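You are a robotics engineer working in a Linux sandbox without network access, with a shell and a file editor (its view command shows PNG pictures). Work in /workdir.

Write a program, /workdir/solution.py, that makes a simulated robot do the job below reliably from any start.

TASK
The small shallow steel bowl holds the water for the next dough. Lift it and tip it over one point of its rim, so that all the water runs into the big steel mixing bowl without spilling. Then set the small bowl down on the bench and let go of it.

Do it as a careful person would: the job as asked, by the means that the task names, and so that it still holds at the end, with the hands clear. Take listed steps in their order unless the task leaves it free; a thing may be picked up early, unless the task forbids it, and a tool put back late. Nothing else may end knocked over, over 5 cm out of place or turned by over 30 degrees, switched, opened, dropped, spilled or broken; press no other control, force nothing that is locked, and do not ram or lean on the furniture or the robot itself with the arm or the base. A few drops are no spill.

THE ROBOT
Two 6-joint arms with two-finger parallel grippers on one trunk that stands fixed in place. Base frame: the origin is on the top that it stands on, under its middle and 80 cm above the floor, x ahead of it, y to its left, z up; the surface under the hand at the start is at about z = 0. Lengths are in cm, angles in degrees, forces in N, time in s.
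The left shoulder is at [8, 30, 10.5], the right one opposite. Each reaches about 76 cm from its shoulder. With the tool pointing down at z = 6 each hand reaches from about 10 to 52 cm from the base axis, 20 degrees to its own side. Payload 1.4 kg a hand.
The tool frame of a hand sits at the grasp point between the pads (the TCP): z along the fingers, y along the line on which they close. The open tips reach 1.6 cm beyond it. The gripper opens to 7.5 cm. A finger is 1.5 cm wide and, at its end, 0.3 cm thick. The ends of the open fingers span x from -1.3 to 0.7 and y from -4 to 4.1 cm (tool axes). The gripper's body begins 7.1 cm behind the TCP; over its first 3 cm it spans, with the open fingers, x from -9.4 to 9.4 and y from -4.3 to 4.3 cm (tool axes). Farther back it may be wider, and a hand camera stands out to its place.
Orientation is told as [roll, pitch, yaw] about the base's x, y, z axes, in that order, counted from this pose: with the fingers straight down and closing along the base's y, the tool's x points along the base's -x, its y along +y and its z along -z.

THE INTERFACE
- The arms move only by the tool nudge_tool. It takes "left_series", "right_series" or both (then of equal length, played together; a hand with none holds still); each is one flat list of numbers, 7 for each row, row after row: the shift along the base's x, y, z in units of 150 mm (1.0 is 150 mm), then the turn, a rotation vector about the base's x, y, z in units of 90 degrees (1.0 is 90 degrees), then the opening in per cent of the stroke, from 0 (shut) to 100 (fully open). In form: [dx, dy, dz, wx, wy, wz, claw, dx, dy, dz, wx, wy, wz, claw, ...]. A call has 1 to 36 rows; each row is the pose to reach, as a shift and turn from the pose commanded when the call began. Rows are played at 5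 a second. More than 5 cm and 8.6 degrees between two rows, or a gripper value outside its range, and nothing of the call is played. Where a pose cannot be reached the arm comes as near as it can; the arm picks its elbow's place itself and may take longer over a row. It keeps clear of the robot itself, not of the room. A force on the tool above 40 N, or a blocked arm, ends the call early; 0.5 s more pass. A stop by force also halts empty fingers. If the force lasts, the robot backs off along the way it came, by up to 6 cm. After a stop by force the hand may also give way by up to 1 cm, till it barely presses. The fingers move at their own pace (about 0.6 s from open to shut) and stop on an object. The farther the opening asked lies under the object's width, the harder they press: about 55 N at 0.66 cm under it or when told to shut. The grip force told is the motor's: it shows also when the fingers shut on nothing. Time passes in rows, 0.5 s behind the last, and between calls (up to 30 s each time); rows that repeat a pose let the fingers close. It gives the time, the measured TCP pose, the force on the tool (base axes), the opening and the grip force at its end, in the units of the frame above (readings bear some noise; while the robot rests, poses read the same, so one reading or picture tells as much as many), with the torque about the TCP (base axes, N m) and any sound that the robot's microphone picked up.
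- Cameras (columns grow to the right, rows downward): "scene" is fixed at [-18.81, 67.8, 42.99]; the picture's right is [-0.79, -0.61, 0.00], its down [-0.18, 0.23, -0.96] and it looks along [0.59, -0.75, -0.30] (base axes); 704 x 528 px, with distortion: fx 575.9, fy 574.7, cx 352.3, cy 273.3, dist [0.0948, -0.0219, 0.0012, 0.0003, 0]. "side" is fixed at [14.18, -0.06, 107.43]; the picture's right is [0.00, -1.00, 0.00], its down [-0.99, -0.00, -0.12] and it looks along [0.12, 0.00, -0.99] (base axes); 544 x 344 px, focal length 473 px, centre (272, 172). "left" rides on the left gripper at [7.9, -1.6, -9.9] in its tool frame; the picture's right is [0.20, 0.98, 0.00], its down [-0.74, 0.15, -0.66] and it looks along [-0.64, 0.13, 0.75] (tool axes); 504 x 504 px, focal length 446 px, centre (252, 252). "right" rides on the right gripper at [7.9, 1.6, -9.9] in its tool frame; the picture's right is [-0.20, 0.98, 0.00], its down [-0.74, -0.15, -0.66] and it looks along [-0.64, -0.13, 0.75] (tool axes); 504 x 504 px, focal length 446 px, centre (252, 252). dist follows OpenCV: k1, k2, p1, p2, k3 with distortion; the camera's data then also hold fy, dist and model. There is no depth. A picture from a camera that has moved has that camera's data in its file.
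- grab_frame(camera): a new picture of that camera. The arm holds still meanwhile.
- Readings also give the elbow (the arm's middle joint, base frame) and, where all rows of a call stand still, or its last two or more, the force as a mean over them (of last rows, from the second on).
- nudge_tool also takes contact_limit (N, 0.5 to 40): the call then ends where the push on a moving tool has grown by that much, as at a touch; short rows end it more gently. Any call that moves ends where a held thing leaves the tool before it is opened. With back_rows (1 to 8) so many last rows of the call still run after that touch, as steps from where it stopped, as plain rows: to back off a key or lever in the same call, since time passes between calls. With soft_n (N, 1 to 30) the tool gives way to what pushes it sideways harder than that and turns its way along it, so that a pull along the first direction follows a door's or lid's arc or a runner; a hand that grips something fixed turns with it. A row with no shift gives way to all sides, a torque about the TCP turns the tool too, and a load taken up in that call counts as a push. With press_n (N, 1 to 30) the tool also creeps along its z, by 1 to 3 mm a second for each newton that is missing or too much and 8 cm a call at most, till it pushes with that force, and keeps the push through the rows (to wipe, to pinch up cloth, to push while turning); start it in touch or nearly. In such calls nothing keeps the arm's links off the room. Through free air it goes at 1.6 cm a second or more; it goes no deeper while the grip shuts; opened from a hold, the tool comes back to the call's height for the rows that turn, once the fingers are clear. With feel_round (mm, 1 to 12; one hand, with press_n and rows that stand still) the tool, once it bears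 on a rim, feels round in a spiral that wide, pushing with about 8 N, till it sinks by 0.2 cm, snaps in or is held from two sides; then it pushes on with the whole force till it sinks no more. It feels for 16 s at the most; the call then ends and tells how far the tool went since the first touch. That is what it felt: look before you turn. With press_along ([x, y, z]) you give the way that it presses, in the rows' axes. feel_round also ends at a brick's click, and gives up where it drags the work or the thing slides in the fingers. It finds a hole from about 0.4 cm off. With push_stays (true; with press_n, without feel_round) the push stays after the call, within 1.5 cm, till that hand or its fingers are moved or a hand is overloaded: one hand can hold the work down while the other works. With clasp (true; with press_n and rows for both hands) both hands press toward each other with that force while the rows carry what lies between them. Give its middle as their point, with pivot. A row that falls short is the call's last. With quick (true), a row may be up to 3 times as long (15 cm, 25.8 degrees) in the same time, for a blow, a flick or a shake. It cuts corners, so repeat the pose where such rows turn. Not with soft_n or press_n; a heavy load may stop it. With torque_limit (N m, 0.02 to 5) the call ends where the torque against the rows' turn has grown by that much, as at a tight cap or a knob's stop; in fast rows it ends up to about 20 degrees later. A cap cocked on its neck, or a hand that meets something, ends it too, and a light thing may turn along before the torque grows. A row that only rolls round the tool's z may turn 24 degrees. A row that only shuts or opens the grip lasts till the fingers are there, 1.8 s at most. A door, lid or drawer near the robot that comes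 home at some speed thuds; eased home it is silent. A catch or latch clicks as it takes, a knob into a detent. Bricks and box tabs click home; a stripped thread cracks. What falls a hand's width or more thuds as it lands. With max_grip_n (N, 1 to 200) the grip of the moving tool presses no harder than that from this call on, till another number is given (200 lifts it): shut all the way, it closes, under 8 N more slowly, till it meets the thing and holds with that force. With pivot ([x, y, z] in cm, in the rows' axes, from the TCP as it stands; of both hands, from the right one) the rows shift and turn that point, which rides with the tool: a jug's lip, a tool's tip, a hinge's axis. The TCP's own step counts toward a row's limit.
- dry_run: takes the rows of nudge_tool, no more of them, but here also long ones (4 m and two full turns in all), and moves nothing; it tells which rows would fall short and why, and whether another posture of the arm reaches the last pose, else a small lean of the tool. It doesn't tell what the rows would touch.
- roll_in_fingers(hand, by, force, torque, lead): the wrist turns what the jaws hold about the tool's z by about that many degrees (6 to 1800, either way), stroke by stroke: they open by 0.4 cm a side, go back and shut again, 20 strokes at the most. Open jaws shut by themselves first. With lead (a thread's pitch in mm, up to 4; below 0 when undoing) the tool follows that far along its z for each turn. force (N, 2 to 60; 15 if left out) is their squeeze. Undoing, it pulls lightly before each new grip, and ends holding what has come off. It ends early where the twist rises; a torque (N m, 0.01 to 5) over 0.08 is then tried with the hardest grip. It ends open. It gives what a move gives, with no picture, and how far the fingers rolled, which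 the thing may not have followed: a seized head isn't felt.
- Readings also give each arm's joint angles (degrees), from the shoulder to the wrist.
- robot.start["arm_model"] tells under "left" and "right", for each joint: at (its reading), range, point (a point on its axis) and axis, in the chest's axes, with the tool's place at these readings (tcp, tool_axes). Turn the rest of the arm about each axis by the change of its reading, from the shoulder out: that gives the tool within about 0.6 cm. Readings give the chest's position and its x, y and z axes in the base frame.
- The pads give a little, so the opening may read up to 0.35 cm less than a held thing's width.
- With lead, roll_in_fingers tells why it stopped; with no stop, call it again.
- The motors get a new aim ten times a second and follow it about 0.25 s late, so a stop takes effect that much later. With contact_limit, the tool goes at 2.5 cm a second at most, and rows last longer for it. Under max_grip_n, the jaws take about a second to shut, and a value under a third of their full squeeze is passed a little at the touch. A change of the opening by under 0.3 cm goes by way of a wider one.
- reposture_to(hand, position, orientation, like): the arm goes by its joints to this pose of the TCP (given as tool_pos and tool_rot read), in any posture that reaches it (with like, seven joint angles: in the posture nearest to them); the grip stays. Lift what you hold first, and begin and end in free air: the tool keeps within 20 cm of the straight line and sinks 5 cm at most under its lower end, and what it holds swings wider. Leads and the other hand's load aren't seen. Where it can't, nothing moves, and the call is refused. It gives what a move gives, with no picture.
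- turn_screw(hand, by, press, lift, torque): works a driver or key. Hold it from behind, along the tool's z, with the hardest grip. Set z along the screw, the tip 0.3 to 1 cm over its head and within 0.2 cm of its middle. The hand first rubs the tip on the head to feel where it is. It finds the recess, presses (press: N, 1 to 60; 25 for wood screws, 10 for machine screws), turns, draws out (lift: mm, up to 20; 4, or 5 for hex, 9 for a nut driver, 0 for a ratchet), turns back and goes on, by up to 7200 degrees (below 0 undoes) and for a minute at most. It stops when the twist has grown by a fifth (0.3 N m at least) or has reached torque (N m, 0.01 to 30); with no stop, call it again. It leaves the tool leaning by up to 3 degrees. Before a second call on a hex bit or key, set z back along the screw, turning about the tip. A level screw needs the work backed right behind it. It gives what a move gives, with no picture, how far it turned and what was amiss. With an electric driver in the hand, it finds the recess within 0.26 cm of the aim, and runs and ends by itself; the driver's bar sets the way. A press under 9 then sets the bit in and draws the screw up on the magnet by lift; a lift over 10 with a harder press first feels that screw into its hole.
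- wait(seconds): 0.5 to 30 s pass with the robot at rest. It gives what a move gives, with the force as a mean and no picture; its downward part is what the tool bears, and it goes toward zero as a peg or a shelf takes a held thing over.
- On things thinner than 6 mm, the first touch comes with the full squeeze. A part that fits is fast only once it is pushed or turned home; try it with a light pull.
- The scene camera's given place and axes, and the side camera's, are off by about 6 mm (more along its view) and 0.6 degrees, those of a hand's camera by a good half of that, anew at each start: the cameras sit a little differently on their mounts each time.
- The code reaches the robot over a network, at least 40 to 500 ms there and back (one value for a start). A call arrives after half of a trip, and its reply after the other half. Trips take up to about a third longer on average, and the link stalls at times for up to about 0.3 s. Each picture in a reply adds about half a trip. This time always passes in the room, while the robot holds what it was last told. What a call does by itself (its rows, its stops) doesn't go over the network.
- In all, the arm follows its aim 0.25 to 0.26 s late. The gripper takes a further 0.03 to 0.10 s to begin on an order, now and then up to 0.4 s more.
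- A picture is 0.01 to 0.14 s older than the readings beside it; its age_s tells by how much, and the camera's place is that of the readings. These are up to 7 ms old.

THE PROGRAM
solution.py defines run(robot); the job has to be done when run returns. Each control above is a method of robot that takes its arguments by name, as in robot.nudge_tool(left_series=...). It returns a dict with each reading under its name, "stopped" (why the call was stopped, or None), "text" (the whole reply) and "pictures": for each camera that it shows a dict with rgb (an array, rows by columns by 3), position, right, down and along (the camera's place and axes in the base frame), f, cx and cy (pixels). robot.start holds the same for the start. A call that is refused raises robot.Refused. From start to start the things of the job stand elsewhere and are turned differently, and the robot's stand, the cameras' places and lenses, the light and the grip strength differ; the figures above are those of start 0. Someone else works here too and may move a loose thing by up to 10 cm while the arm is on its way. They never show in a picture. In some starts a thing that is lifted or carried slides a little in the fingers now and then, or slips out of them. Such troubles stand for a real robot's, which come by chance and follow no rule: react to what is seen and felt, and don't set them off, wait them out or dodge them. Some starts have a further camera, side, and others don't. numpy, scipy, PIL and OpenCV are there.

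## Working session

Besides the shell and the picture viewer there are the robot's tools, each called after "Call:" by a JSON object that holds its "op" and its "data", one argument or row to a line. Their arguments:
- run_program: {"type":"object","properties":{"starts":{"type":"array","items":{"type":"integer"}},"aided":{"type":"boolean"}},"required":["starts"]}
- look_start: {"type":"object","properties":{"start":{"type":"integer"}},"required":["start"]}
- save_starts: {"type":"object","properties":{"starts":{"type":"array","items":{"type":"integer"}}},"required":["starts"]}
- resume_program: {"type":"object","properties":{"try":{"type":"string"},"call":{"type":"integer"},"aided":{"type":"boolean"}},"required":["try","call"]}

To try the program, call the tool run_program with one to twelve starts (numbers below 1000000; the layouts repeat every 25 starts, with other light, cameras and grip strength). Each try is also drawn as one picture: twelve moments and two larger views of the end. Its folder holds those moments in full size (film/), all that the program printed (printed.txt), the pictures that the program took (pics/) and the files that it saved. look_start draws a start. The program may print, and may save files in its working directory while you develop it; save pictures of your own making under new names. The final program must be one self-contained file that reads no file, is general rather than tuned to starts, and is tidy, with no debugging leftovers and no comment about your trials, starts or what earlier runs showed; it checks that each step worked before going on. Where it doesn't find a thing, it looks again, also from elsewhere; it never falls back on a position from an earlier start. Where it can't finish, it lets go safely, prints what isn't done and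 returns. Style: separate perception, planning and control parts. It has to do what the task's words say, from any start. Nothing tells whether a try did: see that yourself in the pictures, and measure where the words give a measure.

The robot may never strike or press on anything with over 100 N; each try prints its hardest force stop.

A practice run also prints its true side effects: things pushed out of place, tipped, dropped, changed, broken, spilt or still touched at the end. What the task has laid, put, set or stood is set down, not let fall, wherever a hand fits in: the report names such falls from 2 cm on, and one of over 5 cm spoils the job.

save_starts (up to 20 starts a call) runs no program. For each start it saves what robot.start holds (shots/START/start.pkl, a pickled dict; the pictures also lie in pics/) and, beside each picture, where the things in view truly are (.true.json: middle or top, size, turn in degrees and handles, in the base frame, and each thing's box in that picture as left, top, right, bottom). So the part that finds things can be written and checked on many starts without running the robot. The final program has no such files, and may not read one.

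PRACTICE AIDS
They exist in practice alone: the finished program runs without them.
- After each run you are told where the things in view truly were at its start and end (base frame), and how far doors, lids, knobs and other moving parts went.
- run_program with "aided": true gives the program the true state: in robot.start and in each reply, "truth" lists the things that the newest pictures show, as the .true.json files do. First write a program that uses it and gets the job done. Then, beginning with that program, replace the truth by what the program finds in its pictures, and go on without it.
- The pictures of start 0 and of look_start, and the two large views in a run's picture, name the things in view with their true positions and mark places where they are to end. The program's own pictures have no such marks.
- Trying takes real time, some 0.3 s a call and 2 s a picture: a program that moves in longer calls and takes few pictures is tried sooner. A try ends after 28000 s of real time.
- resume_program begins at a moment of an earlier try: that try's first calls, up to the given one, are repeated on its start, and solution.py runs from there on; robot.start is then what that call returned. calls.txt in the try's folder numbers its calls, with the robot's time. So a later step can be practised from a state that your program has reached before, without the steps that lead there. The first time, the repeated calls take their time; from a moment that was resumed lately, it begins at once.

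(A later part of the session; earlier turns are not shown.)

```bash
cd /workdir && python3 sm.py runs/010_start{3,7,19,9,11,12}; python3 sm.py runs/009_start{3,10,19} runs/008_start{4,7}; python3 - <<'EOF'
import pickle,glob
for run in sorted(glob.glob('/workdir/runs/0[01][089]_*')):
    L=pickle.load(open(run+'/log.pkl','rb'))
    print(run[-12:],[o['left_grip_force'] for n,kw,o,last in L if 'left_grip_force' in o and o['left_finger_gap']<1.5 and n!='grab_frame'][:12])
EOF
```

```text
== runs/010_start3

 [1 t1] [39.7, 29.72, 13.2] gap 7.49 F [0.2, -0.5, -0.3] @
 
 [2 t4] [39.7, 29.73, 13.2] gap 7.49 F [-0.4, 0.3, -0.5] @
 
 [3 t6] [39.7, 29.72, 13.2] gap 7.49 F [0.1, 0.2, 0.5] @
 
 [4 t9] [35.99, 30.05, 32.96] gap 5.28 F [0.9, 0.1, 1.7] @
 sursidmix:1.00(-0.1,-0.7) sursidsma:1.00(-0.1,-1.0) G(-1,30) 
 [8 t15] [30.54, 24.6, 11.09] gap 2.98 F [-1.2, 0.3, -0.6] @
 stasmabow:0.76(-0.1,0.6) 
 [10 t17] [32.46, 23.12, 6.88] gap 2.98 F [2.9, -1.6, 1.8] @
 nea:0.62 
 [12 t20] [32.33, 24.87, 2.74] gap 2.98 F [0.4, -0.5, 1.0] @
 nea:0.53 
 [14 t28] [32.38, 25.01, 2.75] gap 0.66 F [1.8, -2.1, -0.3] @
 
 [15 t31] [32.45, 24.75, 5.54] gap 0.66 F [-1.7, 1.9, -1.1] @
 [#16 t g s0.44 dn-0.0 pv-1 sg-0 T1] 
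 [17 t35] [28.37, 26.18, 19.46] gap 0.6 F [-0.2, 0.3, -3.2] @
 [#18 t g s0.4 dn0.2 pv-4 sg1 T4] 
 [20 t41] [19.26, -10.35, 19.9] gap 0.6 F [-0.3, 4.0, -4.3] @
 [#21 t g s0.35 dn0.1 pv-1 sg-0 T2] sursidmix:0.90(-0.1,-0.7) 
 [23 t50] [27.1, -5.24, 24.36] gap 0.53 F [1.0, -0.9, 1.0] @
 
 [24 t52] [27.1, -5.24, 24.35] gap 0.53 F [0.2, -0.8, 0.3] @
 [#25 t g s0.42 dn0.2 pv-2 sg2 T94] 
 [26 t57] [18.82, -10.69, 20.0] gap 0.53 F [1.0, 1.6, -0.8] @
 
 [27 t62] [28.65, 26.16, 19.92] gap 0.43 F [0.9, -1.5, 1.5] @
 [#28 t g s0.4 dn0.6 pv-3 sg3 T4] 
 [29 t65] [32.11, 24.73, 6.17] gap 0.43 F [0.3, 0.8, -0.2] @
 [#30 t g s0.4 dn0.6 pv-3 sg3 T1] 
 [31 t68] [32.33, 24.8, 3.26] gap 0.43 F [-0.1, -0.1, 2.4] @
 
 [32 t72] [32.39, 24.91, 3.21] gap 2.83 F [-1.6, 0.7, -0.7] @
 
 [33 t75] [32.82, 23.1, 7.36] gap 2.83 F [-1.9, 1.2, -0.7] @
 
 [34 t78] [31.03, 26.38, 10.61] gap 2.83 F [0.0, -0.5, -1.3] @
 stasmabow:0.69(0.1,0.5) 
 [36 t81] [35.99, 30.13, 32.7] gap 2.83 F [0.8, -1.3, -1.9] @
 
 Done: the water is poured and the small bowl stands on the bench. @

== runs/010_start7

 [1 t1] [39.94, 29.67, 12.0] gap 7.49 F [-0.6, 0.1, -0.3] @
 
 [2 t4] [39.94, 29.67, 12.0] gap 7.49 F [0.9, -0.4, 0.5] @
 
 [3 t6] [39.94, 29.67, 12.0] gap 7.49 F [0.6, -0.4, 0.2] @
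 
 [4 t9] [35.83, 30.06, 32.81] gap 5.31 F [-0.8, 1.3, -1.5] @
 sursidmix:1.00(-0.8,0.6) sursidsma:0.96(-1.0,0.4) G(-1,30) 
 [8 t15] [19.05, 22.37, 11.16] gap 2.99 F [0.4, 0.4, 1.9] @
 stasmabow:0.96(0.0,-1.0) 
 [10 t18] [19.76, 17.85, 6.83] gap 2.99 F [1.0, 0.1, 2.1] @
 nea:0.75 
 !12  ["left hand out of reach, approached as far as the arm can: row 9 (row 9: the arm would meet the robot's body
 nea:0.61 
 !14  ["left hand out of reach, approached as far as the arm can: row 4 (row 4: the arm would meet the robot's body
 nea:0.61 
 !16  ["left hand out of reach, approached as far as the arm can: row 5 (row 5: the arm would meet the robot's body
 nea:0.61 
 [18 t32] [19.75, 18.82, 3.39] gap 0.43 F [0.5, 1.5, -0.3] @24
 
 [19 t35] [19.83, 18.99, 6.32] gap 0.43 F [0.1, 0.6, -4.2] @24
 [#20 t24 g2.99 s0.48 dn0.5 pv-1 sg4 T5] 
 [21 t38] [26.47, 17.0, 19.94] gap 0.24 F [-1.1, -0.9, -4.5] @24
 [#22 t24 g2.99 s0.59 dn1.4 pv6 sg3 T6] 
 Trouble: the small bowl has slid too far down the fingers. @24
 
 [23 t41] [19.94, 18.48, 7.61] gap 0.24 F [0.7, -3.0, -0.2] @24
 [#24 t24 g2.99 s0.67 dn1.4 pv6 sg3 T1] 
 [25 t45] [19.97, 19.02, 4.39] gap 0.24 F [-1.5, -1.7, 7.0] @24
 
 [26 t49] [20.08, 19.17, 4.32] gap 2.85 F [-0.7, 1.1, -0.8] @24
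 
 [27 t51] [19.6, 17.39, 8.33] gap 2.85 F [0.2, 2.3, -1.9] @24
 
 [28 t53] [19.41, 21.13, 10.87] gap 2.85 F [-1.6, -0.2, -1.1] @24
 
 [29 t57] [35.82, 30.01, 32.91] gap 2.85 F [-0.9, -2.1, -3.7] @24
 sursidmix:1.00(-0.8,0.6) sursidsma:0.98(-1.0,0.5) G(-1,30) 
 [32 t63] [19.2, 22.54, 11.02] gap 3.04 F [1.9, -1.0, 1.4] @24
 stasmabow:0.97(-0.2,-0.5) 
 [34 t66] [20.23, 17.98, 7.16] gap 3.04 F [-1.2, -0.8, 0.9] @24
 nea:0.69 
 !36  ["left hand out of reach, approached as far as the arm can: row 10 (row 10: the arm would meet the robot's bo
 nea:0.64 
 !38  ["left hand out of reach, approached as far as the arm can: row 4 (row 4: the arm would meet the robot's body
 nea:0.63 
 !40  ["left hand out of reach, approached as far as the arm can: row 4 (row 4: the arm would meet the robot's body
 nea:0.63 
 [42 t80] [20.15, 19.23, 3.41] gap 0.3 F [0.7, -1.6, 0.5] @72
 
 [43 t82] [20.16, 19.22, 6.38] gap 0.3 F [0.4, -0.6, -3.9] @72
 [#44 t72 g3.04 s0.53 dn0.5 pv-1 sg3 T4] 
 [45 t86] [26.77, 17.49, 20.03] gap 0.26 F [-1.2, 0.9, -2.3] @72
 [#46 t72 g3.04 s0.56 dn0.6 pv4 sg3 T4] 
 [48 t90] [15.56, -6.47, 20.27] gap 0.27 F [0.2, 2.7, -3.6] @72
 [#49 t72 g3.04 s0.52 dn1.0 pv6 sg3 T2] 
 Trouble: the small bowl has slid too far down the fingers. @72
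 
 [50 t95] [25.61, 18.5, 20.6] gap 0.27 F [1.2, -1.4, 0.4] @72
 [#51 t72 g3.04 s0.55 dn1.0 pv6 sg3 T4] 
 [52 t99] [20.27, 18.68, 7.13] gap 0.27 F [0.7, 0.7, -1.7] @72
 [#53 t72 g3.04 s0.59 dn1.0 pv6 sg3 T1] 
 [54 t102] [20.32, 19.26, 3.94] gap 0.27 F [-3.0, -3.6, 11.8] @72
 
 [55 t107] [20.45, 19.45, 3.77] gap 2.79 F [0.6, 0.2, 0.1] @72
 
 [56 t110] [20.14, 17.71, 7.9] gap 2.79 F [0.8, 1.5, -0.9] @72
 
 [57 t112] [19.71, 21.35, 10.82] gap 2.79 F [-1.9, 0.8, -1.4] @72
 
 [58 t115] [35.82, 29.94, 32.94] gap 2.79 F [1.2, -0.9, 1.7] @72
 sursidmix:1.00(-0.8,0.6) sursidsma:0.98(-1.0,0.4) G(-1,30) 
 [61 t121] [19.56, 22.67, 11.16] gap 2.98 F [0.4, 0.4, 1.9] @72
 stasmabow:0.90(-0.2,-0.5) 
 [63 t124] [20.43, 18.3, 6.96] gap 2.98 F [0.0, 1.2, 1.6] @72
 nea:0.74 
 !65  ["left hand out of reach, approached as far as the arm can: row 10 (row 10: the arm would meet the robot's bo
 nea:0.62 
 !67  ["left hand out of reach, approached as far as the arm can: row 5 (row 5: the arm would meet the robot's body
 nea:0.62 
 !69  ["left hand out of reach, approached as far as the arm can: row 5 (row 5: the arm would meet the robot's body
 nea:0.62 
 [71 t139] [20.53, 19.29, 3.32] gap 0.27 F [-1.3, 1.6, 2.0] @130
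 
 [72 t141] [20.48, 19.38, 6.23] gap 0.27 F [0.2, 0.0, -3.2] @130
 [#73 t130 g2.98 s0.5 dn0.4 pv-1 sg3 T3] 
 [74 t145] [26.97, 17.78, 20.07] gap 0.26 F [-1.4, 1.0, -3.7] @130
 [#75 t130 g2.98 s0.56 dn0.6 pv4 sg3 T4] 
 [77 t149] [15.59, -6.28, 20.25] gap 0.26 F [0.0, -1.6, 0.9] @130
 [#78 t130 g2.98 s0.55 dn0.6 pv4 sg3 T3] sursidmix:0.72(-0.8,0.6) 
 [80 t158] [24.3, -3.77, 24.33] gap 0.24 F [0.0, 0.2, 0.9] @130
 
 [81 t160] [24.32, -3.75, 24.35] gap 0.24 F [1.6, -1.5, -1.0] @130
 [#82 t130 g2.98 s0.56 dn0.6 pv6 sg4 T99] 
 [83 t166] [15.37, -6.35, 20.44] gap 0.25 F [1.0, -4.8, 2.5] @130
 
 [84 t170] [26.16, 18.61, 20.4] gap 0.24 F [0.4, -1.7, 2.4] @130
 [#85 t130 g2.98 s0.54 dn0.6 pv6 sg4 T2] 
 [86 t173] [20.42, 19.45, 6.58] gap 0.24 F [-0.6, 1.9, -1.1] @130
 [#87 t130 g2.98 s0.61 dn0.6 pv6 sg4 T0] 
 [88 t177] [20.65, 19.53, 3.67] gap 0.25 F [-0.2, -4.1, 9.0] @130
 
 [89 t181] [20.76, 19.58, 3.46] gap 2.85 F [1.2, -0.8, 0.8] @130
 
 [90 t184] [20.49, 17.83, 7.55] gap 2.85 F [0.0, 1.8, -1.5] @130
 
 [91 t186] [19.92, 21.34, 10.98] gap 2.85 F [-2.1, 0.9, -1.1] @130
 stasmabow:0.85(-0.3,-0.5) 
 [93 t190] [35.91, 30.18, 32.79] gap 2.85 F [0.3, -1.9, 2.3] @130
 
 Done: the water is poured and the small bowl stands on the bench. @130

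== runs/010_start19

 [1 t1] [15.85, 53.94, 13.52] gap 7.48 F [1.3, 0.0, -0.2] @
 
 [2 t4] [15.85, 53.94, 13.52] gap 7.48 F [0.0, 0.1, 0.5] @
 
 [3 t7] [15.85, 53.94, 13.52] gap 7.48 F [0.0, -0.6, 0.6] @
 
 [4 t11] [35.93, 30.01, 32.87] gap 5.3 F [-0.1, 0.7, -2.1] @
 sursidmix:1.00(0.8,0.5) sursidsma:0.58(9.7,-4.2) surscesma:1.00(-1.2,0.1) G(-1,30) 
 [9 t18] [24.58, 38.78, 11.07] gap 3.03 F [-0.8, 0.5, 0.5] @
 stasmabow:0.73(-0.6,-0.4) 
 [11 t21] [28.67, 36.94, 6.94] gap 3.03 F [-2.5, 1.3, 0.3] @
 nea:0.65 
 [13 t24] [27.49, 38.41, 2.58] gap 3.03 F [-0.3, -1.0, 1.8] @
 nea:0.56 
 [15 t27] [27.39, 38.64, 2.54] gap 3.03 F [-2.1, -1.8, -1.2] @
 nea:0.56 
 [17 t40] [27.31, 38.88, 2.75] gap 0.5 F [-2.4, 1.1, 0.4] @
 
 [18 t43] [27.66, 38.4, 5.16] gap 0.5 F [0.3, -0.4, -3.0] @
 [#19 t g s0.54 dn0.2 pv0 sg-0 T2] 
 [20 t47] [26.46, 39.5, 19.8] gap 0.26 F [-2.1, -0.5, -4.0] @
 [#21 t g s0.53 dn0.8 pv-3 sg3 T6] 
 [23 t54] [18.4, -1.8, 20.48] gap 0.26 F [0.3, 3.3, -3.6] @
 [#24 t g s0.44 dn0.9 pv-0 sg3 T3] 
 Trouble: the small bowl has slid too far down the fingers. @
 
 [25 t60] [26.81, 39.29, 20.38] gap 0.26 F [0.9, -0.2, -2.5] @
 [#26 t g s0.53 dn0.9 pv-1 sg4 T2] 
 [27 t65] [27.64, 38.3, 6.54] gap 0.26 F [1.5, 0.5, 0.3] @
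 [#28 t g s0.54 dn0.9 pv0 sg3 T0] 
 [29 t68] [27.65, 38.46, 3.45] gap 0.26 F [0.9, -0.3, 2.6] @
 
 [30 t72] [27.58, 38.67, 3.46] gap 2.8 F [-0.3, 0.3, 0.5] @
 
 [31 t75] [28.92, 37.61, 7.62] gap 2.8 F [-0.6, 0.5, -0.5] @
 
 [32 t78] [25.59, 39.09, 10.49] gap 2.8 F [0.4, 0.2, 0.3] @
 
 [33 t81] [35.74, 30.02, 32.81] gap 2.8 F [-0.1, -0.1, 1.0] @
 sursidmix:1.00(0.8,0.5) sursidsma:0.55(0.8,0.4) surscesma:1.00(-1.4,0.3) G(-1,30) 
 [37 t88] [24.02, 39.04, 11.22] gap 3.01 F [-0.6, 0.8, 1.2] @
 stasmabow:0.76(-0.0,-0.2) 
 [39 t91] [28.17, 36.83, 6.9] gap 3.01 F [1.4, 0.7, 0.9] @
 nea:0.64 
 [41 t94] [27.2, 38.39, 2.61] gap 3.01 F [-0.3, -1.1, 1.2] @
 nea:0.56 
 [43 t102] [27.14, 38.53, 2.67] gap 0.63 F [1.9, 0.4, 1.8] @
 
 [44 t105] [27.4, 38.19, 5.34] gap 0.6 F [-0.7, 0.4, -3.6] @
 [#45 t g s0.45 dn0.2 pv1 sg-1 T2] 
 [46 t108] [28.36, 39.73, 19.72] gap 0.6 F [-1.7, -1.0, -2.5] @
 [#47 t g s0.49 dn0.1 pv1 sg-1 T1] 
 [49 t115] [19.45, -3.34, 19.75] gap 0.6 F [0.0, 0.7, -1.8] @
 [#50 t g s0.47 dn0.1 pv1 sg-1 T3] sursidmix:0.90(0.8,0.5) 
 [52 t124] [26.88, 3.2, 24.39] gap 0.53 F [-0.3, -0.2, -1.1] @
 
 [53 t126] [26.87, 3.2, 24.38] gap 0.53 F [-1.0, 0.7, -0.3] @
 [#54 t g s0.43 dn0.1 pv0 sg-0 T97] 
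 [55 t132] [19.32, -3.46, 19.98] gap 0.53 F [-0.3, 4.2, -3.9] @
 
 [56 t137] [28.63, 39.7, 19.72] gap 0.19 F [1.3, -1.2, 0.5] @
 [#57 t g s0.51 dn0.6 pv4 sg4 T7] 
 [58 t140] [26.97, 38.59, 6.31] gap 0.19 F [0.5, -0.3, 0.0] @
 [#59 t g s0.53 dn0.6 pv4 sg4 T1] 
 [60 t143] [27.18, 38.51, 3.2] gap 0.19 F [0.6, 0.1, 6.8] @
 
 [61 t148] [27.26, 38.55, 3.07] gap 2.77 F [-1.4, 1.2, -0.8] @
 
 [62 t151] [28.46, 37.26, 7.02] gap 2.77 F [0.0, 0.5, -1.8] @
 
 [63 t153] [25.24, 39.21, 10.57] gap 2.77 F [-2.7, -0.2, -1.1] @
 stasmabow:0.72(-0.2,-0.1) 
 [65 t157] [35.83, 30.04, 32.86] gap 2.77 F [1.1, -1.1, 2.9] @
 
 Done: the water is poured and the small bowl stands on the bench. @

== runs/010_start9

 [1 t1] [39.87, 29.72, 12.56] gap 7.51 F [-0.2, -0.3, -0.7] @
 
 [2 t4] [39.88, 29.72, 12.56] gap 7.51 F [-0.4, -0.3, 0.1] @
 
 [3 t7] [39.88, 29.72, 12.56] gap 7.51 F [-0.2, -0.4, 0.4] @
 
 [4 t10] [35.83, 30.02, 32.97] gap 5.29 F [1.1, 0.6, 3.0] @
 sursidmix:1.00(0.0,0.1) sursidsma:0.87(0.2,-0.1) G(-1,30) 
 [8 t16] [23.85, 31.87, 10.95] gap 2.99 F [0.0, 0.7, 0.4] @
 stasmabow:0.69(0.2,-0.1) 
 [10 t19] [25.61, 29.15, 6.7] gap 2.99 F [0.2, 0.9, 1.8] @
 nea:0.63 
 [12 t22] [25.07, 30.6, 2.79] gap 2.99 F [-0.8, 0.1, 0.6] @
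 nea:0.57 
 [14 t24] [24.83, 30.67, 2.58] gap 2.99 F [0.5, -2.3, 0.0] @
 nea:0.58 
 [16 t32] [24.77, 30.97, 2.71] gap 0.74 F [-1.9, 0.5, 0.6] @
 
 [17 t35] [24.89, 30.19, 5.29] gap 0.74 F [1.0, 0.9, -3.4] @
 [#18 t g s0.49 dn-0.1 pv0 sg-2 T3] 
 [19 t39] [35.84, 33.83, 19.47] gap 0.74 F [0.5, -1.5, -1.8] @
 [#20 t g s0.45 dn-0.1 pv-0 sg-2 T1] 
 [22 t45] [26.75, 2.14, 19.25] gap 0.74 F [-0.1, 0.0, -2.1] @
 [#23 t g s0.31 dn-0.1 pv-1 sg-2 T2] sursidmix:0.81(0.0,0.1) 
 [25 t54] [35.33, 4.12, 24.65] gap 0.75 F [0.8, -0.8, 0.7] @
 
 [26 t56] [35.33, 4.12, 24.63] gap 0.75 F [-0.1, -1.0, -0.1] @
 [#27 t g s0.46 dn-0.2 pv-1 sg-3 T100] 
 [28 t62] [26.93, 1.98, 19.41] gap 0.71 F [1.2, -0.1, -0.6] @
 
 [29 t66] [35.94, 33.58, 19.48] gap 0.71 F [-2.0, 0.8, -2.1] @
 [#30 t g s0.42 dn-0.1 pv-0 sg-2 T1] 
 [31 t70] [24.74, 30.87, 5.7] gap 0.71 F [0.4, 0.1, -0.2] @
 [#32 t g s0.57 dn-0.0 pv2 sg-3 T0] 
 [33 t73] [25.0, 30.45, 2.59] gap 0.71 F [0.6, -0.1, 1.3] @
 
 [34 t77] [24.93, 30.59, 2.5] gap 2.86 F [0.3, -0.2, 1.0] @
 
 [35 t80] [25.6, 28.99, 6.71] gap 2.86 F [-1.1, 1.8, -1.3] @
 
 [36 t82] [23.42, 31.88, 10.57] gap 2.86 F [0.3, -1.2, -1.2] @
 stasmabow:0.72(-0.2,0.1) 
 [38 t86] [35.94, 30.07, 32.94] gap 2.86 F [1.6, -1.3, 3.1] @
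 
 Done: the water is poured and the small bowl stands on the bench. @

== runs/010_start11

 [1 t1] [39.8, 29.69, 13.19] gap 7.53 F [-0.2, 0.6, 0.2] @
 
 [2 t4] [39.8, 29.69, 13.19] gap 7.53 F [0.1, 0.2, -0.2] @
 
 [3 t6] [39.8, 29.69, 13.19] gap 7.53 F [-0.6, 0.7, -0.1] @
 
 [4 t10] [35.91, 29.95, 32.78] gap 5.32 F [0.4, 1.0, 1.9] @
 sursidmix:1.00(-0.5,0.5) sursidsma:1.00(-0.5,-0.1) G(-1,30) 
 [8 t16] [24.64, 27.9, 11.25] gap 3.02 F [0.7, 0.5, 0.5] @
 stasmabow:0.80(-0.0,0.5) 
 [10 t20] [26.63, 25.18, 6.85] gap 3.02 F [0.0, 0.1, 0.7] @
 nea:0.68 
 [12 t24] [26.53, 26.67, 2.72] gap 3.02 F [-0.8, -0.8, 0.8] @
 nea:0.54 
 [14 t26] [26.51, 27.03, 2.64] gap 3.02 F [1.7, -2.3, 0.0] @
 nea:0.56 
 [16 t35] [26.57, 27.22, 2.66] gap 0.69 F [1.1, -2.1, 1.5] @
 
 [17 t38] [26.52, 26.7, 5.42] gap 0.69 F [0.8, 0.0, -3.4] @
 [#18 t g s0.46 dn-0.1 pv-1 sg-1 T2] 
 [19 t42] [30.26, 27.71, 19.55] gap 0.69 F [-1.2, -0.5, -3.3] @
 [#20 t g s0.3 dn-0.2 pv-0 sg-3 T1] [#21 t g s0.3 dn-0.2 pv-1 sg-3 T1] 
 [23 t49] [27.87, -9.14, 19.28] gap 0.54 F [-1.6, 3.9, -3.4] @
 [#24 t g s0.34 dn0.1 pv0 sg0 T6] sursidmix:0.87(-0.5,0.5) 
 [26 t59] [36.32, -4.77, 24.74] gap 0.45 F [-0.1, -0.3, 0.8] @
 
 [27 t61] [36.32, -4.76, 24.72] gap 0.45 F [-0.6, -0.4, 1.1] @
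 [#28 t g s0.41 dn0.3 pv-0 sg4 T93] 
 [29 t67] [27.65, -9.25, 19.76] gap 0.48 F [2.4, -4.1, 2.6] @
 
 !30 stopped in row 18 (left hand): the held thing left the tool; the commanded pose is now the measured one ['hear
 
 Trouble: the left arm was stopped (stopped in row 18 (left hand): the held thing left the tool; the commanded pose is now the measured one). @72
 
 [31 t76] [26.62, 26.89, 20.06] gap 2.81 F [0.0, 0.8, -0.2] @72
 stasmabow:0.06(16.3,2.2) 
 [33 t79] [35.89, 30.15, 32.94] gap 2.81 F [-0.9, -1.4, -3.1] @72
 sursidsma:0.92(-0.2,-0.4) 
 Done: the water is poured and the small bowl stands on the bench. @72

== runs/010_start12

 [1 t1] [39.7, 29.72, 13.23] gap 7.52 F [0.8, 0.1, 0.0] @
 
 [2 t4] [39.69, 29.72, 13.23] gap 7.52 F [1.0, -0.6, 0.6] @
 
 [3 t7] [39.69, 29.72, 13.23] gap 7.52 F [0.2, -0.2, 0.4] @
 
 [4 t10] [35.98, 30.0, 32.93] gap 5.34 F [-0.9, -0.7, -1.7] @
 sursidmix:1.00(0.5,0.4) sursidsma:0.71(0.5,0.1) G(1,30) 
 [8 t17] [35.64, 36.44, 11.13] gap 3.01 F [0.1, -0.9, 1.2] @
 stasmabow:0.61(-0.4,-0.5) 
 [10 t20] [33.75, 38.52, 6.34] gap 3.01 F [1.9, 1.6, 1.4] @
 nea:0.57 
 [12 t24] [34.76, 37.52, 2.11] gap 3.01 F [-0.3, 0.3, 1.9] @
 nea:0.53 
 [14 t32] [34.87, 37.47, 2.13] gap 0.62 F [1.0, 1.1, 0.1] @
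 
 [15 t35] [34.45, 37.44, 4.76] gap 0.61 F [-0.7, -0.5, -3.0] @
 [#16 t g s0.3 dn-0.0 pv1 sg-2 T2] [#17 t g s0.31 dn-0.0 pv1 sg-2 T2] 
 [18 t39] [35.87, 37.26, 19.54] gap 0.37 F [-0.8, -0.2, -3.0] @
 [#19 t g s0.39 dn0.5 pv0 sg4 T6] 
 not in reach Pour(spot=array([20.09, -2.58,  0.  ]), heading=np.float64(40.71513263013634), swivel=np.float64(-90.0), lip_side=np.float64(-0.0)) @
 
 [22 t46] [29.67, 2.61, 20.25] gap 0.37 F [-1.3, 0.7, -2.1] @
 [#23 t g s0.44 dn0.6 pv-0 sg4 T3] sursidmix:0.78(0.4,0.4) 
 [25 t55] [19.06, -1.62, 24.63] gap 0.35 F [0.5, -1.1, 1.4] @
 
 [26 t57] [19.06, -1.62, 24.62] gap 0.35 F [-0.2, -1.6, 0.6] @
 [#27 t g s0.44 dn0.6 pv0 sg5 T101] 
 [28 t63] [29.55, 2.42, 20.53] gap 0.35 F [-1.2, 0.0, -1.4] @
 
 [29 t67] [38.84, 38.94, 20.16] gap 0.35 F [-0.9, -0.2, -1.0] @
 [#30 t g s0.47 dn0.5 pv0 sg5 T3] 
 [31 t71] [34.55, 37.36, 5.47] gap 0.35 F [4.0, 2.3, 0.0] @
 [#32 t g s0.48 dn0.5 pv0 sg5 T1] 
 [33 t74] [34.82, 37.52, 2.65] gap 0.35 F [-0.4, 0.2, 4.6] @
 
 [34 t78] [34.91, 37.49, 2.52] gap 2.8 F [1.7, 0.5, -0.1] @
 
 [35 t81] [33.87, 38.93, 6.68] gap 2.8 F [-0.3, -0.7, -1.3] @
 
 [36 t84] [35.27, 35.64, 9.9] gap 2.8 F [-2.5, 0.7, -1.4] @
 stasmabow:0.67(0.1,-0.9) 
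 [38 t87] [35.87, 29.76, 32.85] gap 2.8 F [-1.3, 1.8, -3.0] @
 
 Done: the water is poured and the small bowl stands on the bench. @

== runs/009_start3

 [1 t2] [39.7, 29.72, 13.2] gap 7.49 F [0.3, -0.5, -0.3] @
 
 [2 t3] [39.7, 29.72, 13.2] gap 7.49 F [-0.2, -0.5, -0.2] @
 
 [3 t7] [35.95, 30.1, 32.97] gap 5.32 F [1.5, -1.0, 2.4] @
 sursidmix:1.00(-0.1,-0.7) sursidsma:1.00(-0.1,-1.0) G(-1,30) 
 [7 t14] [30.13, 24.5, 11.02] gap 2.97 F [0.6, 1.2, 1.3] @
 stasmabow:0.75(-0.1,0.6) 
 [9 t15] [31.62, 23.22, 6.72] gap 2.97 F [1.0, -0.6, 1.4] @
 nea:0.62 
 [11 t18] [31.6, 24.28, 3.4] gap 2.97 F [0.4, -0.5, 1.0] @
 nea:0.56 
 [13 t41] [31.59, 24.32, 3.4] gap 0.33 F [0.5, 0.3, -0.1] @
 
 [14 t43] [31.7, 24.13, 6.64] gap 0.33 F [-0.1, -0.5, -1.6] @
 [#15 t g s0.56 dn-0.1 pv-1 sg0 T0] 
 [16 t47] [28.3, 26.02, 20.26] gap 0.29 F [0.6, -0.8, 0.0] @
 [#17 t g s0.42 dn0.5 pv-0 sg0 T2] 
 [19 t54] [17.95, -7.9, 20.93] gap 0.29 F [-0.3, 3.8, -3.3] @
 [#20 t g s0.45 dn0.5 pv0 sg-0 T2] sursidmix:0.90(-0.1,-0.7) 
 [22 t62] [27.04, -4.57, 24.43] gap 0.28 F [1.8, -1.7, -0.1] @
 
 [23 t65] [27.03, -4.56, 24.42] gap 0.28 F [1.6, -1.9, -0.2] @
 [#24 t g s0.56 dn1.0 pv-2 sg1 T95] 
 [25 t72] [17.93, -8.06, 21.49] gap 0.26 F [0.7, -3.6, 1.9] @
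 [#26 t g s0.44 dn1.5 pv-3 sg-1 T2] 
 [27 t74] [17.77, -8.15, 21.68] gap 0.26 F [1.4, -4.2, 3.0] @
 
 !28  ['heard: thud']
 
 !29 stopped in row 1 (left hand): the held thing left the tool; the commanded pose is now the measured one ['stopp
 
 Trouble: the left arm was stopped (stopped in row 1 (left hand): the held thing left the tool; the commanded pose is now the measured one). @79
 
 [30 t83] [28.43, 25.38, 22.03] gap 2.81 F [-0.9, 0.3, 0.5] @79
 
 standing small bowl None @79
 
 [32 t87] [35.93, 30.21, 32.88] gap 2.81 F [-2.1, 0.1, -3.1] @79
 sursidsma:1.00(0.0,-0.9) 
 [34 t88] [36.02, 29.93, 32.99] gap 2.81 F [-1.0, 0.8, -2.3] @79
 
 Done @79

== runs/009_start10

 [1 t2] [39.87, 29.7, 13.3] gap 7.51 F [-0.9, 1.1, -0.3] @
 
 [2 t4] [39.87, 29.71, 13.31] gap 7.51 F [-0.2, -0.1, -0.2] @
 
 [3 t8] [35.88, 30.0, 32.86] gap 5.3 F [0.2, -0.2, 3.0] @
 sursidmix:1.00(-0.1,0.1) sursidsma:0.84(-0.3,-0.4) G(-1,30) 
 [7 t14] [21.37, 30.93, 11.01] gap 3.01 F [0.2, 1.4, 0.6] @
 stasmabow:0.76(-0.1,0.1) 
 [9 t16] [23.52, 29.05, 6.92] gap 3.01 F [-0.2, 0.7, 1.2] @
 nea:0.69 
 [11 t18] [23.42, 30.09, 3.59] gap 3.01 F [-0.6, -0.6, 2.1] @
 nea:0.59 
 [13 t26] [23.41, 30.23, 3.55] gap 0.28 F [0.2, -0.5, 0.3] @
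 
 [14 t29] [23.52, 29.93, 6.98] gap 0.28 F [-2.0, 1.8, -3.7] @
 [#15 t g s0.51 dn-0.1 pv-1 sg0 T1] 
 [16 t33] [35.72, 34.49, 20.22] gap 0.25 F [-1.2, -1.2, -2.3] @
 [#17 t g s0.58 dn0.2 pv1 sg0 T2] 
 [19 t41] [14.1, -5.21, 20.63] gap 0.23 F [-0.8, 4.0, -4.6] @
 [#20 t g s0.55 dn1.1 pv3 sg-1 T1] sursidmix:0.94(-0.1,0.1) 
 [22 t50] [23.36, 1.61, 24.74] gap 0.17 F [0.2, 0.6, 0.5] @
 
 [23 t53] [23.37, 1.61, 24.73] gap 0.17 F [0.1, -0.2, -0.3] @
 [#24 t g s0.59 dn1.1 pv3 sg-0 T98] 
 [25 t59] [13.7, -5.61, 21.58] gap 0.17 F [1.2, -1.2, 0.8] @
 [#26 t g s0.58 dn1.1 pv3 sg-0 T2] 
 [27 t61] [13.77, -5.52, 21.49] gap 0.17 F [0.4, 0.0, 0.8] @
 
 [28 t67] [36.15, 34.19, 21.29] gap 0.17 F [4.6, -1.2, 1.5] @
 
 [29 t70] [23.52, 30.04, 8.16] gap 0.17 F [1.2, -1.3, 0.6] @
 [#30 t g s0.65 dn1.1 pv3 sg-0 T0] 
 [31 t72] [23.4, 29.9, 4.76] gap 0.17 F [-1.6, 0.6, 2.8] @
 
 [32 t76] [23.46, 30.05, 4.71] gap 2.77 F [-2.1, 0.7, -1.8] @
 
 [33 t78] [23.89, 29.03, 7.97] gap 2.77 F [-0.9, 1.7, -0.9] @
 
 [34 t79] [21.9, 31.7, 10.64] gap 2.77 F [1.7, -1.9, 1.2] @
 stasmabow:0.74(0.1,0.0) 
 [36 t83] [35.9, 29.97, 32.88] gap 2.77 F [1.6, 0.5, 1.3] @
 
 Done @

== runs/009_start19

 [1 t2] [15.85, 53.94, 13.52] gap 7.48 F [1.3, 0.0, -0.2] @
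 
 [2 t4] [15.85, 53.94, 13.52] gap 7.48 F [-0.6, 0.3, 0.7] @
 
 [3 t9] [35.94, 29.97, 32.87] gap 5.29 F [-1.3, 0.7, -2.3] @
 sursidmix:1.00(0.8,0.5) sursidsma:0.58(9.8,-4.0) surscesma:1.00(-1.2,0.1) G(-1,30) 
 [8 t16] [24.14, 38.64, 11.1] gap 3.01 F [0.1, 0.2, 0.6] @
 stasmabow:0.74(-0.5,-0.3) 
 [10 t19] [27.94, 36.64, 6.77] gap 3.01 F [0.5, 0.4, 2.2] @
 nea:0.67 
 [12 t21] [27.57, 37.74, 3.23] gap 3.01 F [-0.6, -0.3, 1.3] @
 nea:0.54 
 [14 t23] [27.32, 37.99, 3.17] gap 3.01 F [1.7, -1.7, 0.2] @
 nea:0.57 
 [16 t32] [27.41, 37.96, 3.18] gap 0.45 F [-2.1, 0.1, 0.3] @
 
 [17 t34] [27.28, 37.93, 6.56] gap 0.45 F [-0.3, 0.1, -3.4] @
 [#18 t g s0.55 dn-0.1 pv-1 sg2 T2] 
 [19 t38] [28.43, 39.36, 20.26] gap 0.45 F [-1.7, 0.1, -4.4] @
 [#20 t g s0.51 dn-0.1 pv-1 sg2 T1] 
 [22 t46] [19.16, -3.24, 20.24] gap 0.45 F [0.6, 3.6, -3.1] @
 [#23 t g s0.42 dn-0.1 pv-1 sg2 T3] sursidmix:0.89(0.8,0.5) 
 [25 t55] [27.05, 3.54, 24.6] gap 0.35 F [-1.0, -0.4, 1.2] @
 
 [26 t58] [27.06, 3.54, 24.58] gap 0.35 F [-0.3, -0.9, 1.0] @
 [#27 t g s0.44 dn-0.1 pv1 sg3 T98] 
 [28 t65] [19.11, -3.55, 20.32] gap 0.32 F [0.3, 2.1, -2.7] @
 [#29 t g s0.4 dn-0.1 pv1 sg3 T2] 
 [30 t67] [19.32, -3.34, 20.21] gap 0.32 F [-0.3, 3.9, -2.8] @
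 
 [31 t73] [28.74, 39.28, 20.34] gap 0.33 F [1.2, 0.5, -1.2] @
 
 [32 t75] [27.05, 37.98, 6.73] gap 0.0 F [-0.5, -0.3, 1.3] @
 
 Trouble: the small bowl is not in the fingers. @
 
 !33 stopped in row 1 (left hand): the held thing left the tool; the commanded pose is now the measured one ['stopp
 
 Traceback (most recent call last): @76
 
 File "solution.py", line 954, in run @76
 
 job.go_on() @76
 
 ~~~~~~~~~^^ @76
 
 File "solution.py", line 944, in go_on @76
 
 self.let_go() @76
 
 ~~~~~~~~~~~^^ @76
 
 File "solution.py", line 926, in let_go @76
 
 self.set_down() @76
 
 ~~~~~~~~~~~~~^^ @76
 
 File "solution.py", line 910, in set_down @76
 
 self.look_in_hand() @76
 
 ~~~~~~~~~~~~~~~~~^^ @76
 
 File "solution.py", line 829, in look_in_hand @76
 
 raise Trouble("the small bowl is not in the fingers") @76
 
 <run_path>.Trouble: the small bowl is not in the fingers @76
 
  @76
 
 During handling of the above exception, another exception occurred: @76
 
  @76
 
 Traceback (most recent call last): @76
 
 File "solution.py", line 987, in run @76
 
 try: _run(spy) @76
 
 ~~~~^^^^^ @76
 
 File "solution.py", line 959, in run @76
 
 job.let_go() @76
 
 ~~~~~~~~~~^^ @76
 
 File "solution.py", line 928, in let_go @76
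 
 self.withdraw() @76
 
 ~~~~~~~~~~~~~^^ @76
 
 File "solution.py", line 917, in withdraw @76
 
 hand.work_fingers(SHUTTING[::-2]) @76
 
 ~~~~~~~~~~~~~~~~~^^^^^^^^^^^^^^^^ @76
 
 File "solution.py", line 716, in work_fingers @76
 
 self.play([self.pose] * len(openings), openings) @76
 
 ~~~~~~~~~^^^^^^^^^^^^^^^^^^^^^^^^^^^^^^^^^^^^^^^ @76
 
 File "solution.py", line 690, in play @76
 
 raise Trouble(f"the {self.name} arm was stopped ({self.reading['stopped']})") @76
 
 <run_path>.Trouble: the left arm was stopped (stopped in row 1 (left hand): the held thing left the tool; the commanded pose is now the measured one) @76
 
  @76

== runs/008_start4

 [1 t2] [40.0, 29.68, 11.81] gap 7.49 F [-0.3, -0.8, -0.6] @
 
 [2 t4] [40.0, 29.68, 11.81] gap 7.49 F [-0.6, -0.5, 0.5] @
 
 [3 t8] [35.93, 29.96, 32.9] gap 5.28 F [0.3, 0.2, 2.3] @
 sursidmix:1.00(-0.8,0.5) sursidsma:1.00(-1.0,-0.1) G(1,30) 
 [7 t16] [31.75, 27.65, 11.03] gap 3.01 F [-0.4, -0.6, 1.5] @
 stasmabow:0.96(0.6,0.3) 
 [9 t19] [33.03, 30.92, 7.06] gap 3.01 F [2.4, 1.2, 1.1] @
 nea:0.58 
 [11 t22] [33.45, 30.09, 4.22] gap 3.01 F [0.1, 0.2, 2.3] @
 nea:0.57 
 [13 t31] [33.55, 30.02, 4.23] gap 0.46 F [-0.7, 1.1, 1.8] @
 
 [14 t33] [33.24, 30.3, 7.38] gap 0.46 F [0.8, -1.6, -2.7] @
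 [#15 t g s0.42 dn-0.2 pv2 sg-1 T2] 
 [16 t38] [32.59, 29.4, 20.14] gap 0.46 F [-0.7, 0.4, -3.1] @
 [#17 t g s0.42 dn-0.1 pv2 sg0 T1] 
 [19 t45] [34.8, -7.96, 20.37] gap 0.41 F [-3.8, 4.0, -5.3] @
 [#20 t g s0.47 dn0.5 pv-0 sg-0 T2] sursidmix:0.90(-0.8,0.5) 
 [22 t55] [26.57, -13.49, 24.37] gap 0.42 F [-0.4, -2.2, 0.0] @
 
 [23 t59] [26.52, -13.52, 24.35] gap 0.42 F [0.5, -1.9, -0.7] @
 [#24 t g s0.42 dn0.7 pv-3 sg0 T97] 
 [25 t67] [34.71, -7.75, 21.21] gap 0.42 F [1.0, -0.9, -1.3] @
 [#26 t g s0.47 dn0.8 pv-4 sg0 T3] 
 [27 t69] [34.95, -8.14, 21.5] gap 0.42 F [1.4, -1.9, 1.0] @
 
 [28 t74] [32.54, 29.71, 21.04] gap 0.42 F [0.5, 0.7, -0.1] @
 
 [29 t76] [33.27, 30.1, 8.54] gap 0.42 F [-0.3, 0.3, 1.6] @
 [#30 t g s0.53 dn0.8 pv-4 sg-0 T0] 
 [31 t80] [33.48, 30.19, 4.96] gap 0.42 F [-0.4, 0.3, 0.1] @
 
 [32 t85] [33.62, 30.12, 4.98] gap 2.83 F [0.6, 0.4, 0.1] @
 
 [33 t87] [33.28, 31.07, 8.18] gap 2.83 F [-0.1, 0.1, -1.6] @
 
 [34 t88] [33.33, 27.83, 11.38] gap 2.83 F [-3.5, -0.4, -2.1] @
 stasmabow:0.76(0.3,0.2) 
 [36 t93] [35.87, 29.91, 32.87] gap 2.83 F [-0.6, 0.2, -2.9] @
 
 Done @

== runs/008_start7

 [1 t2] [39.94, 29.67, 12.0] gap 7.49 F [-0.8, 0.1, -0.4] @
 
 [2 t3] [39.94, 29.67, 12.0] gap 7.49 F [-0.4, -0.5, -0.1] @
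 
 [3 t7] [35.88, 29.99, 32.83] gap 5.31 F [0.7, -0.3, -1.4] @
 sursidmix:1.00(-0.8,0.6) sursidsma:0.96(-1.0,0.4) G(-1,30) 
 [7 t13] [19.05, 22.41, 11.12] gap 3.0 F [1.8, -0.2, 1.2] @
 stasmabow:0.96(0.1,-0.9) 
 [9 t15] [19.8, 18.15, 6.71] gap 3.0 F [0.6, -2.0, 1.7] @
 nea:0.72 
 [11 t18] [19.92, 18.9, 3.84] gap 3.0 F [-0.7, -2.3, 0.7] @
 nea:0.61 
 [13 t27] [19.78, 18.65, 3.69] gap 0.39 F [0.9, 1.7, -0.4] @
 
 [14 t29] [19.81, 18.81, 7.13] gap 0.39 F [-0.5, -0.1, -2.3] @
 [#15 t g s0.45 dn-0.2 pv-1 sg1 T1] 
 [16 t33] [28.09, 15.83, 20.26] gap 0.39 F [-1.8, 1.1, -4.0] @
 [#17 t g s0.39 dn-0.2 pv-1 sg1 T0] 
 [19 t38] [15.75, -8.73, 19.99] gap 0.22 F [-0.3, -4.3, 0.4] @
 [#20 t g s0.4 dn-0.1 pv6 sg-0 T5] sursidmix:0.70(-0.8,0.6) 
 [22 t47] [24.88, -3.17, 24.84] gap 0.24 F [-0.1, -0.9, 0.6] @
 
 [23 t50] [24.88, -3.16, 24.81] gap 0.24 F [-1.1, 0.4, 0.9] @
 [#24 t g s0.46 dn-0.0 pv7 sg1 T100] 
 [25 t56] [15.6, -9.02, 20.48] gap 0.21 F [0.9, -3.0, 1.3] @
 [#26 t g s0.38 dn0.4 pv4 sg-1 T5] 
 [27 t58] [15.8, -8.99, 20.61] gap 0.21 F [0.4, -2.6, 0.9] @
 
 [28 t62] [28.03, 15.03, 20.76] gap 0.21 F [0.9, -2.4, 1.2] @
 
 [29 t64] [19.76, 18.98, 7.69] gap 0.21 F [1.5, -1.4, 0.3] @
 [#30 t g s0.44 dn0.4 pv4 sg-1 T0] 
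 [31 t67] [19.96, 18.67, 4.29] gap 0.21 F [0.1, 0.0, 0.8] @
 
 [32 t71] [20.03, 18.7, 4.29] gap 2.84 F [-1.0, -0.6, -0.3] @
 
 [33 t72] [19.82, 17.5, 7.48] gap 2.84 F [-0.5, 3.2, -1.3] @
 
 [34 t74] [19.55, 21.12, 10.95] gap 2.84 F [1.0, 0.1, -0.3] @
 stasmabow:0.88(-0.2,-0.6) 
 [36 t77] [35.68, 29.99, 32.86] gap 2.84 F [-0.9, -1.1, -0.1] @
 
 Done @

s/008_start0 [54.9, 55.0, 54.7, 55.4, 54.8, 54.8, 55.3, 55.5, 55.1, 55.0, 54.5, 55.0]
s/008_start4 [52.8, 53.1, 53.4, 52.6, 53.1, 53.0, 53.1, 52.7, 53.1, 52.6, 53.4]
s/008_start7 [53.9, 53.6, 54.1, 54.2, 54.0, 54.0, 53.8, 54.1, 53.4, 54.1, 53.9]
s/009_start1 [52.3, 52.0, 51.7, 51.9, 51.9, 51.9, 52.0, 51.9, 52.2, 52.0, 52.2]
/009_start10 [49.9, 50.0, 50.1, 50.1, 50.3, 50.6, 50.4, 50.1, 49.9, 50.0, 50.4]
/009_start19 [59.7, 60.6, 60.4, 59.9, 59.9, 60.6, 59.8, 59.5, 60.3, 45.5, 45.8]
s/009_start2 [56.9, 56.8, 56.8, 57.0, 56.9, 57.1, 57.0, 57.4, 56.9, 56.9, 57.0]
s/009_start3 [9.8, 10.0, 8.7, 8.4, 7.9, 7.5, 7.0, 7.3, 43.2, 43.3]
s/009_start5 [56.5, 57.0, 56.8, 57.2, 57.3, 56.8, 56.5, 56.4, 57.4, 56.7, 56.7]
s/009_start6 [58.4, 57.8, 57.2, 57.9, 58.0, 58.2, 57.7, 58.2, 57.8, 58.4, 58.0]
s/009_start8 [54.1, 53.8, 54.0, 54.0, 53.5, 54.0, 53.5, 53.8, 54.1, 54.6, 54.4]
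/010_start11 [50.2, 50.1, 50.6, 43.5, 37.5, 37.3, 37.3, 43.4]
/010_start12 [40.9, 39.4, 51.2, 51.0, 50.8, 51.4, 51.7, 51.3, 50.9, 50.8]
/010_start19 [59.9, 59.8, 60.3, 60.3, 60.2, 60.0, 60.4, 53.8, 50.2, 50.2, 50.5, 47.6]
s/010_start3 [44.3, 44.6, 38.1, 38.5, 36.3, 35.9, 36.2, 56.1, 56.2, 56.1]
s/010_start7 [54.0, 54.6, 53.9, 54.1, 54.2, 54.3, 54.0, 54.0, 53.8, 53.9, 54.2, 54.2]
s/010_start9 [43.4, 43.1, 42.3, 42.1, 40.3, 40.0, 40.3, 40.1, 40.3, 40.0]
```

```bash
cd /workdir && python3 th3.py runs/010_start11 runs/010_start7 | cut -c1-150
```

```text
010_start11 18 0.46 shift [ 0.07 -0.    0.12] rot [-1.18 -1.46  0.57] | [([25.6, 31.1, 4.7], 2)] gap 0.69 0.45
010_start11 20 0.3 shift [0.02 0.   0.21] rot [-0.44 -3.12 -0.06] | [([31.5, 31.8, 19.2], 1)] gap 0.69 0.44
010_start11 21 0.3 shift [ 0.04 -0.    0.23] rot [-0.66 -3.09  0.31] | [([31.5, 31.8, 19.2], 1)] gap 0.69 0.45
010_start11 24 0.34 shift [-0.02 -0.   -0.05] rot [ 0.12  0.25 -0.81] | [([32.2, -9.3, 18.6], 6)] gap 0.54 0.4
010_start11 28 0.41 shift [ 0.  -0.  -0.3] rot [-0.43  3.62 -0.3 ] | [([36.6, -7.0, 20.3], 93)] gap 0.45 0.47
010_start7 20 0.48 shift [-0.   -0.   -0.47] rot [-0.75  4.43  0.09] | [([21.7, 24.9, 5.3], 5)] gap 0.43 0.42
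010_start7 22 0.59 shift [ 0.06 -0.   -1.39] rot [ 6.27  3.02 -2.4 ] | [([30.8, 20.6, 16.9], 6)] gap 0.24 0.41
010_start7 24 0.67 shift [ 0.06  0.   -1.38] rot [ 6.24  2.94 -2.24] | [([21.7, 24.6, 5.2], 1)] gap 0.24 0.41
010_start7 44 0.53 shift [ 0.04  0.   -0.48] rot [-0.99  3.11  1.47] | [([21.8, 25.1, 5.2], 4)] gap 0.3 0.42
010_start7 46 0.56 shift [ 0.05  0.   -0.59] rot [3.7  3.32 0.12] | [([30.7, 21.2, 17.9], 4)] gap 0.26 0.4
010_start7 49 0.52 shift [ 0.02  0.   -0.99] rot [ 5.94  3.25 -1.24] | [([21.3, -6.4, 17.3], 2)] gap 0.27 0.48
010_start7 51 0.55 shift [ 0.02 -0.   -0.99] rot [ 5.94  3.14 -1.29] | [([30.3, 21.0, 18.0], 4)] gap 0.27 0.41
010_start7 53 0.59 shift [ 0.04  0.   -0.97] rot [ 5.95  3.14 -1.27] | [([21.9, 24.7, 5.1], 1)] gap 0.27 0.4
010_start7 73 0.5 shift [ 0.05  0.   -0.44] rot [-1.13  3.03  1.95] | [([22.0, 25.3, 5.0], 3)] gap 0.27 0.52
010_start7 75 0.56 shift [ 0.05 -0.   -0.57] rot [3.68 3.34 0.18] | [([30.9, 21.5, 18.0], 4)] gap 0.26 0.39
010_start7 78 0.55 shift [ 0.02  0.   -0.6 ] rot [ 4.04  3.41 -0.42] | [([21.1, -6.1, 17.6], 3)] gap 0.26 0.5
010_start7 82 0.56 shift [ 0.04 -0.   -0.61] rot [ 5.71  3.59 -0.18] | [([26.5, -6.3, 18.3], 99)] gap 0.24 0.41
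010_start7 85 0.54 shift [ 0.03  0.   -0.64] rot [ 6.    3.58 -0.66] | [([30.8, 21.1, 18.2], 2)] gap 0.24 0.39
010_start7 87 0.61 shift [ 0.04 -0.   -0.64] rot [ 5.85  3.65 -0.53] | [([21.9, 25.4, 4.9], 0)] gap 0.24 0.39
```

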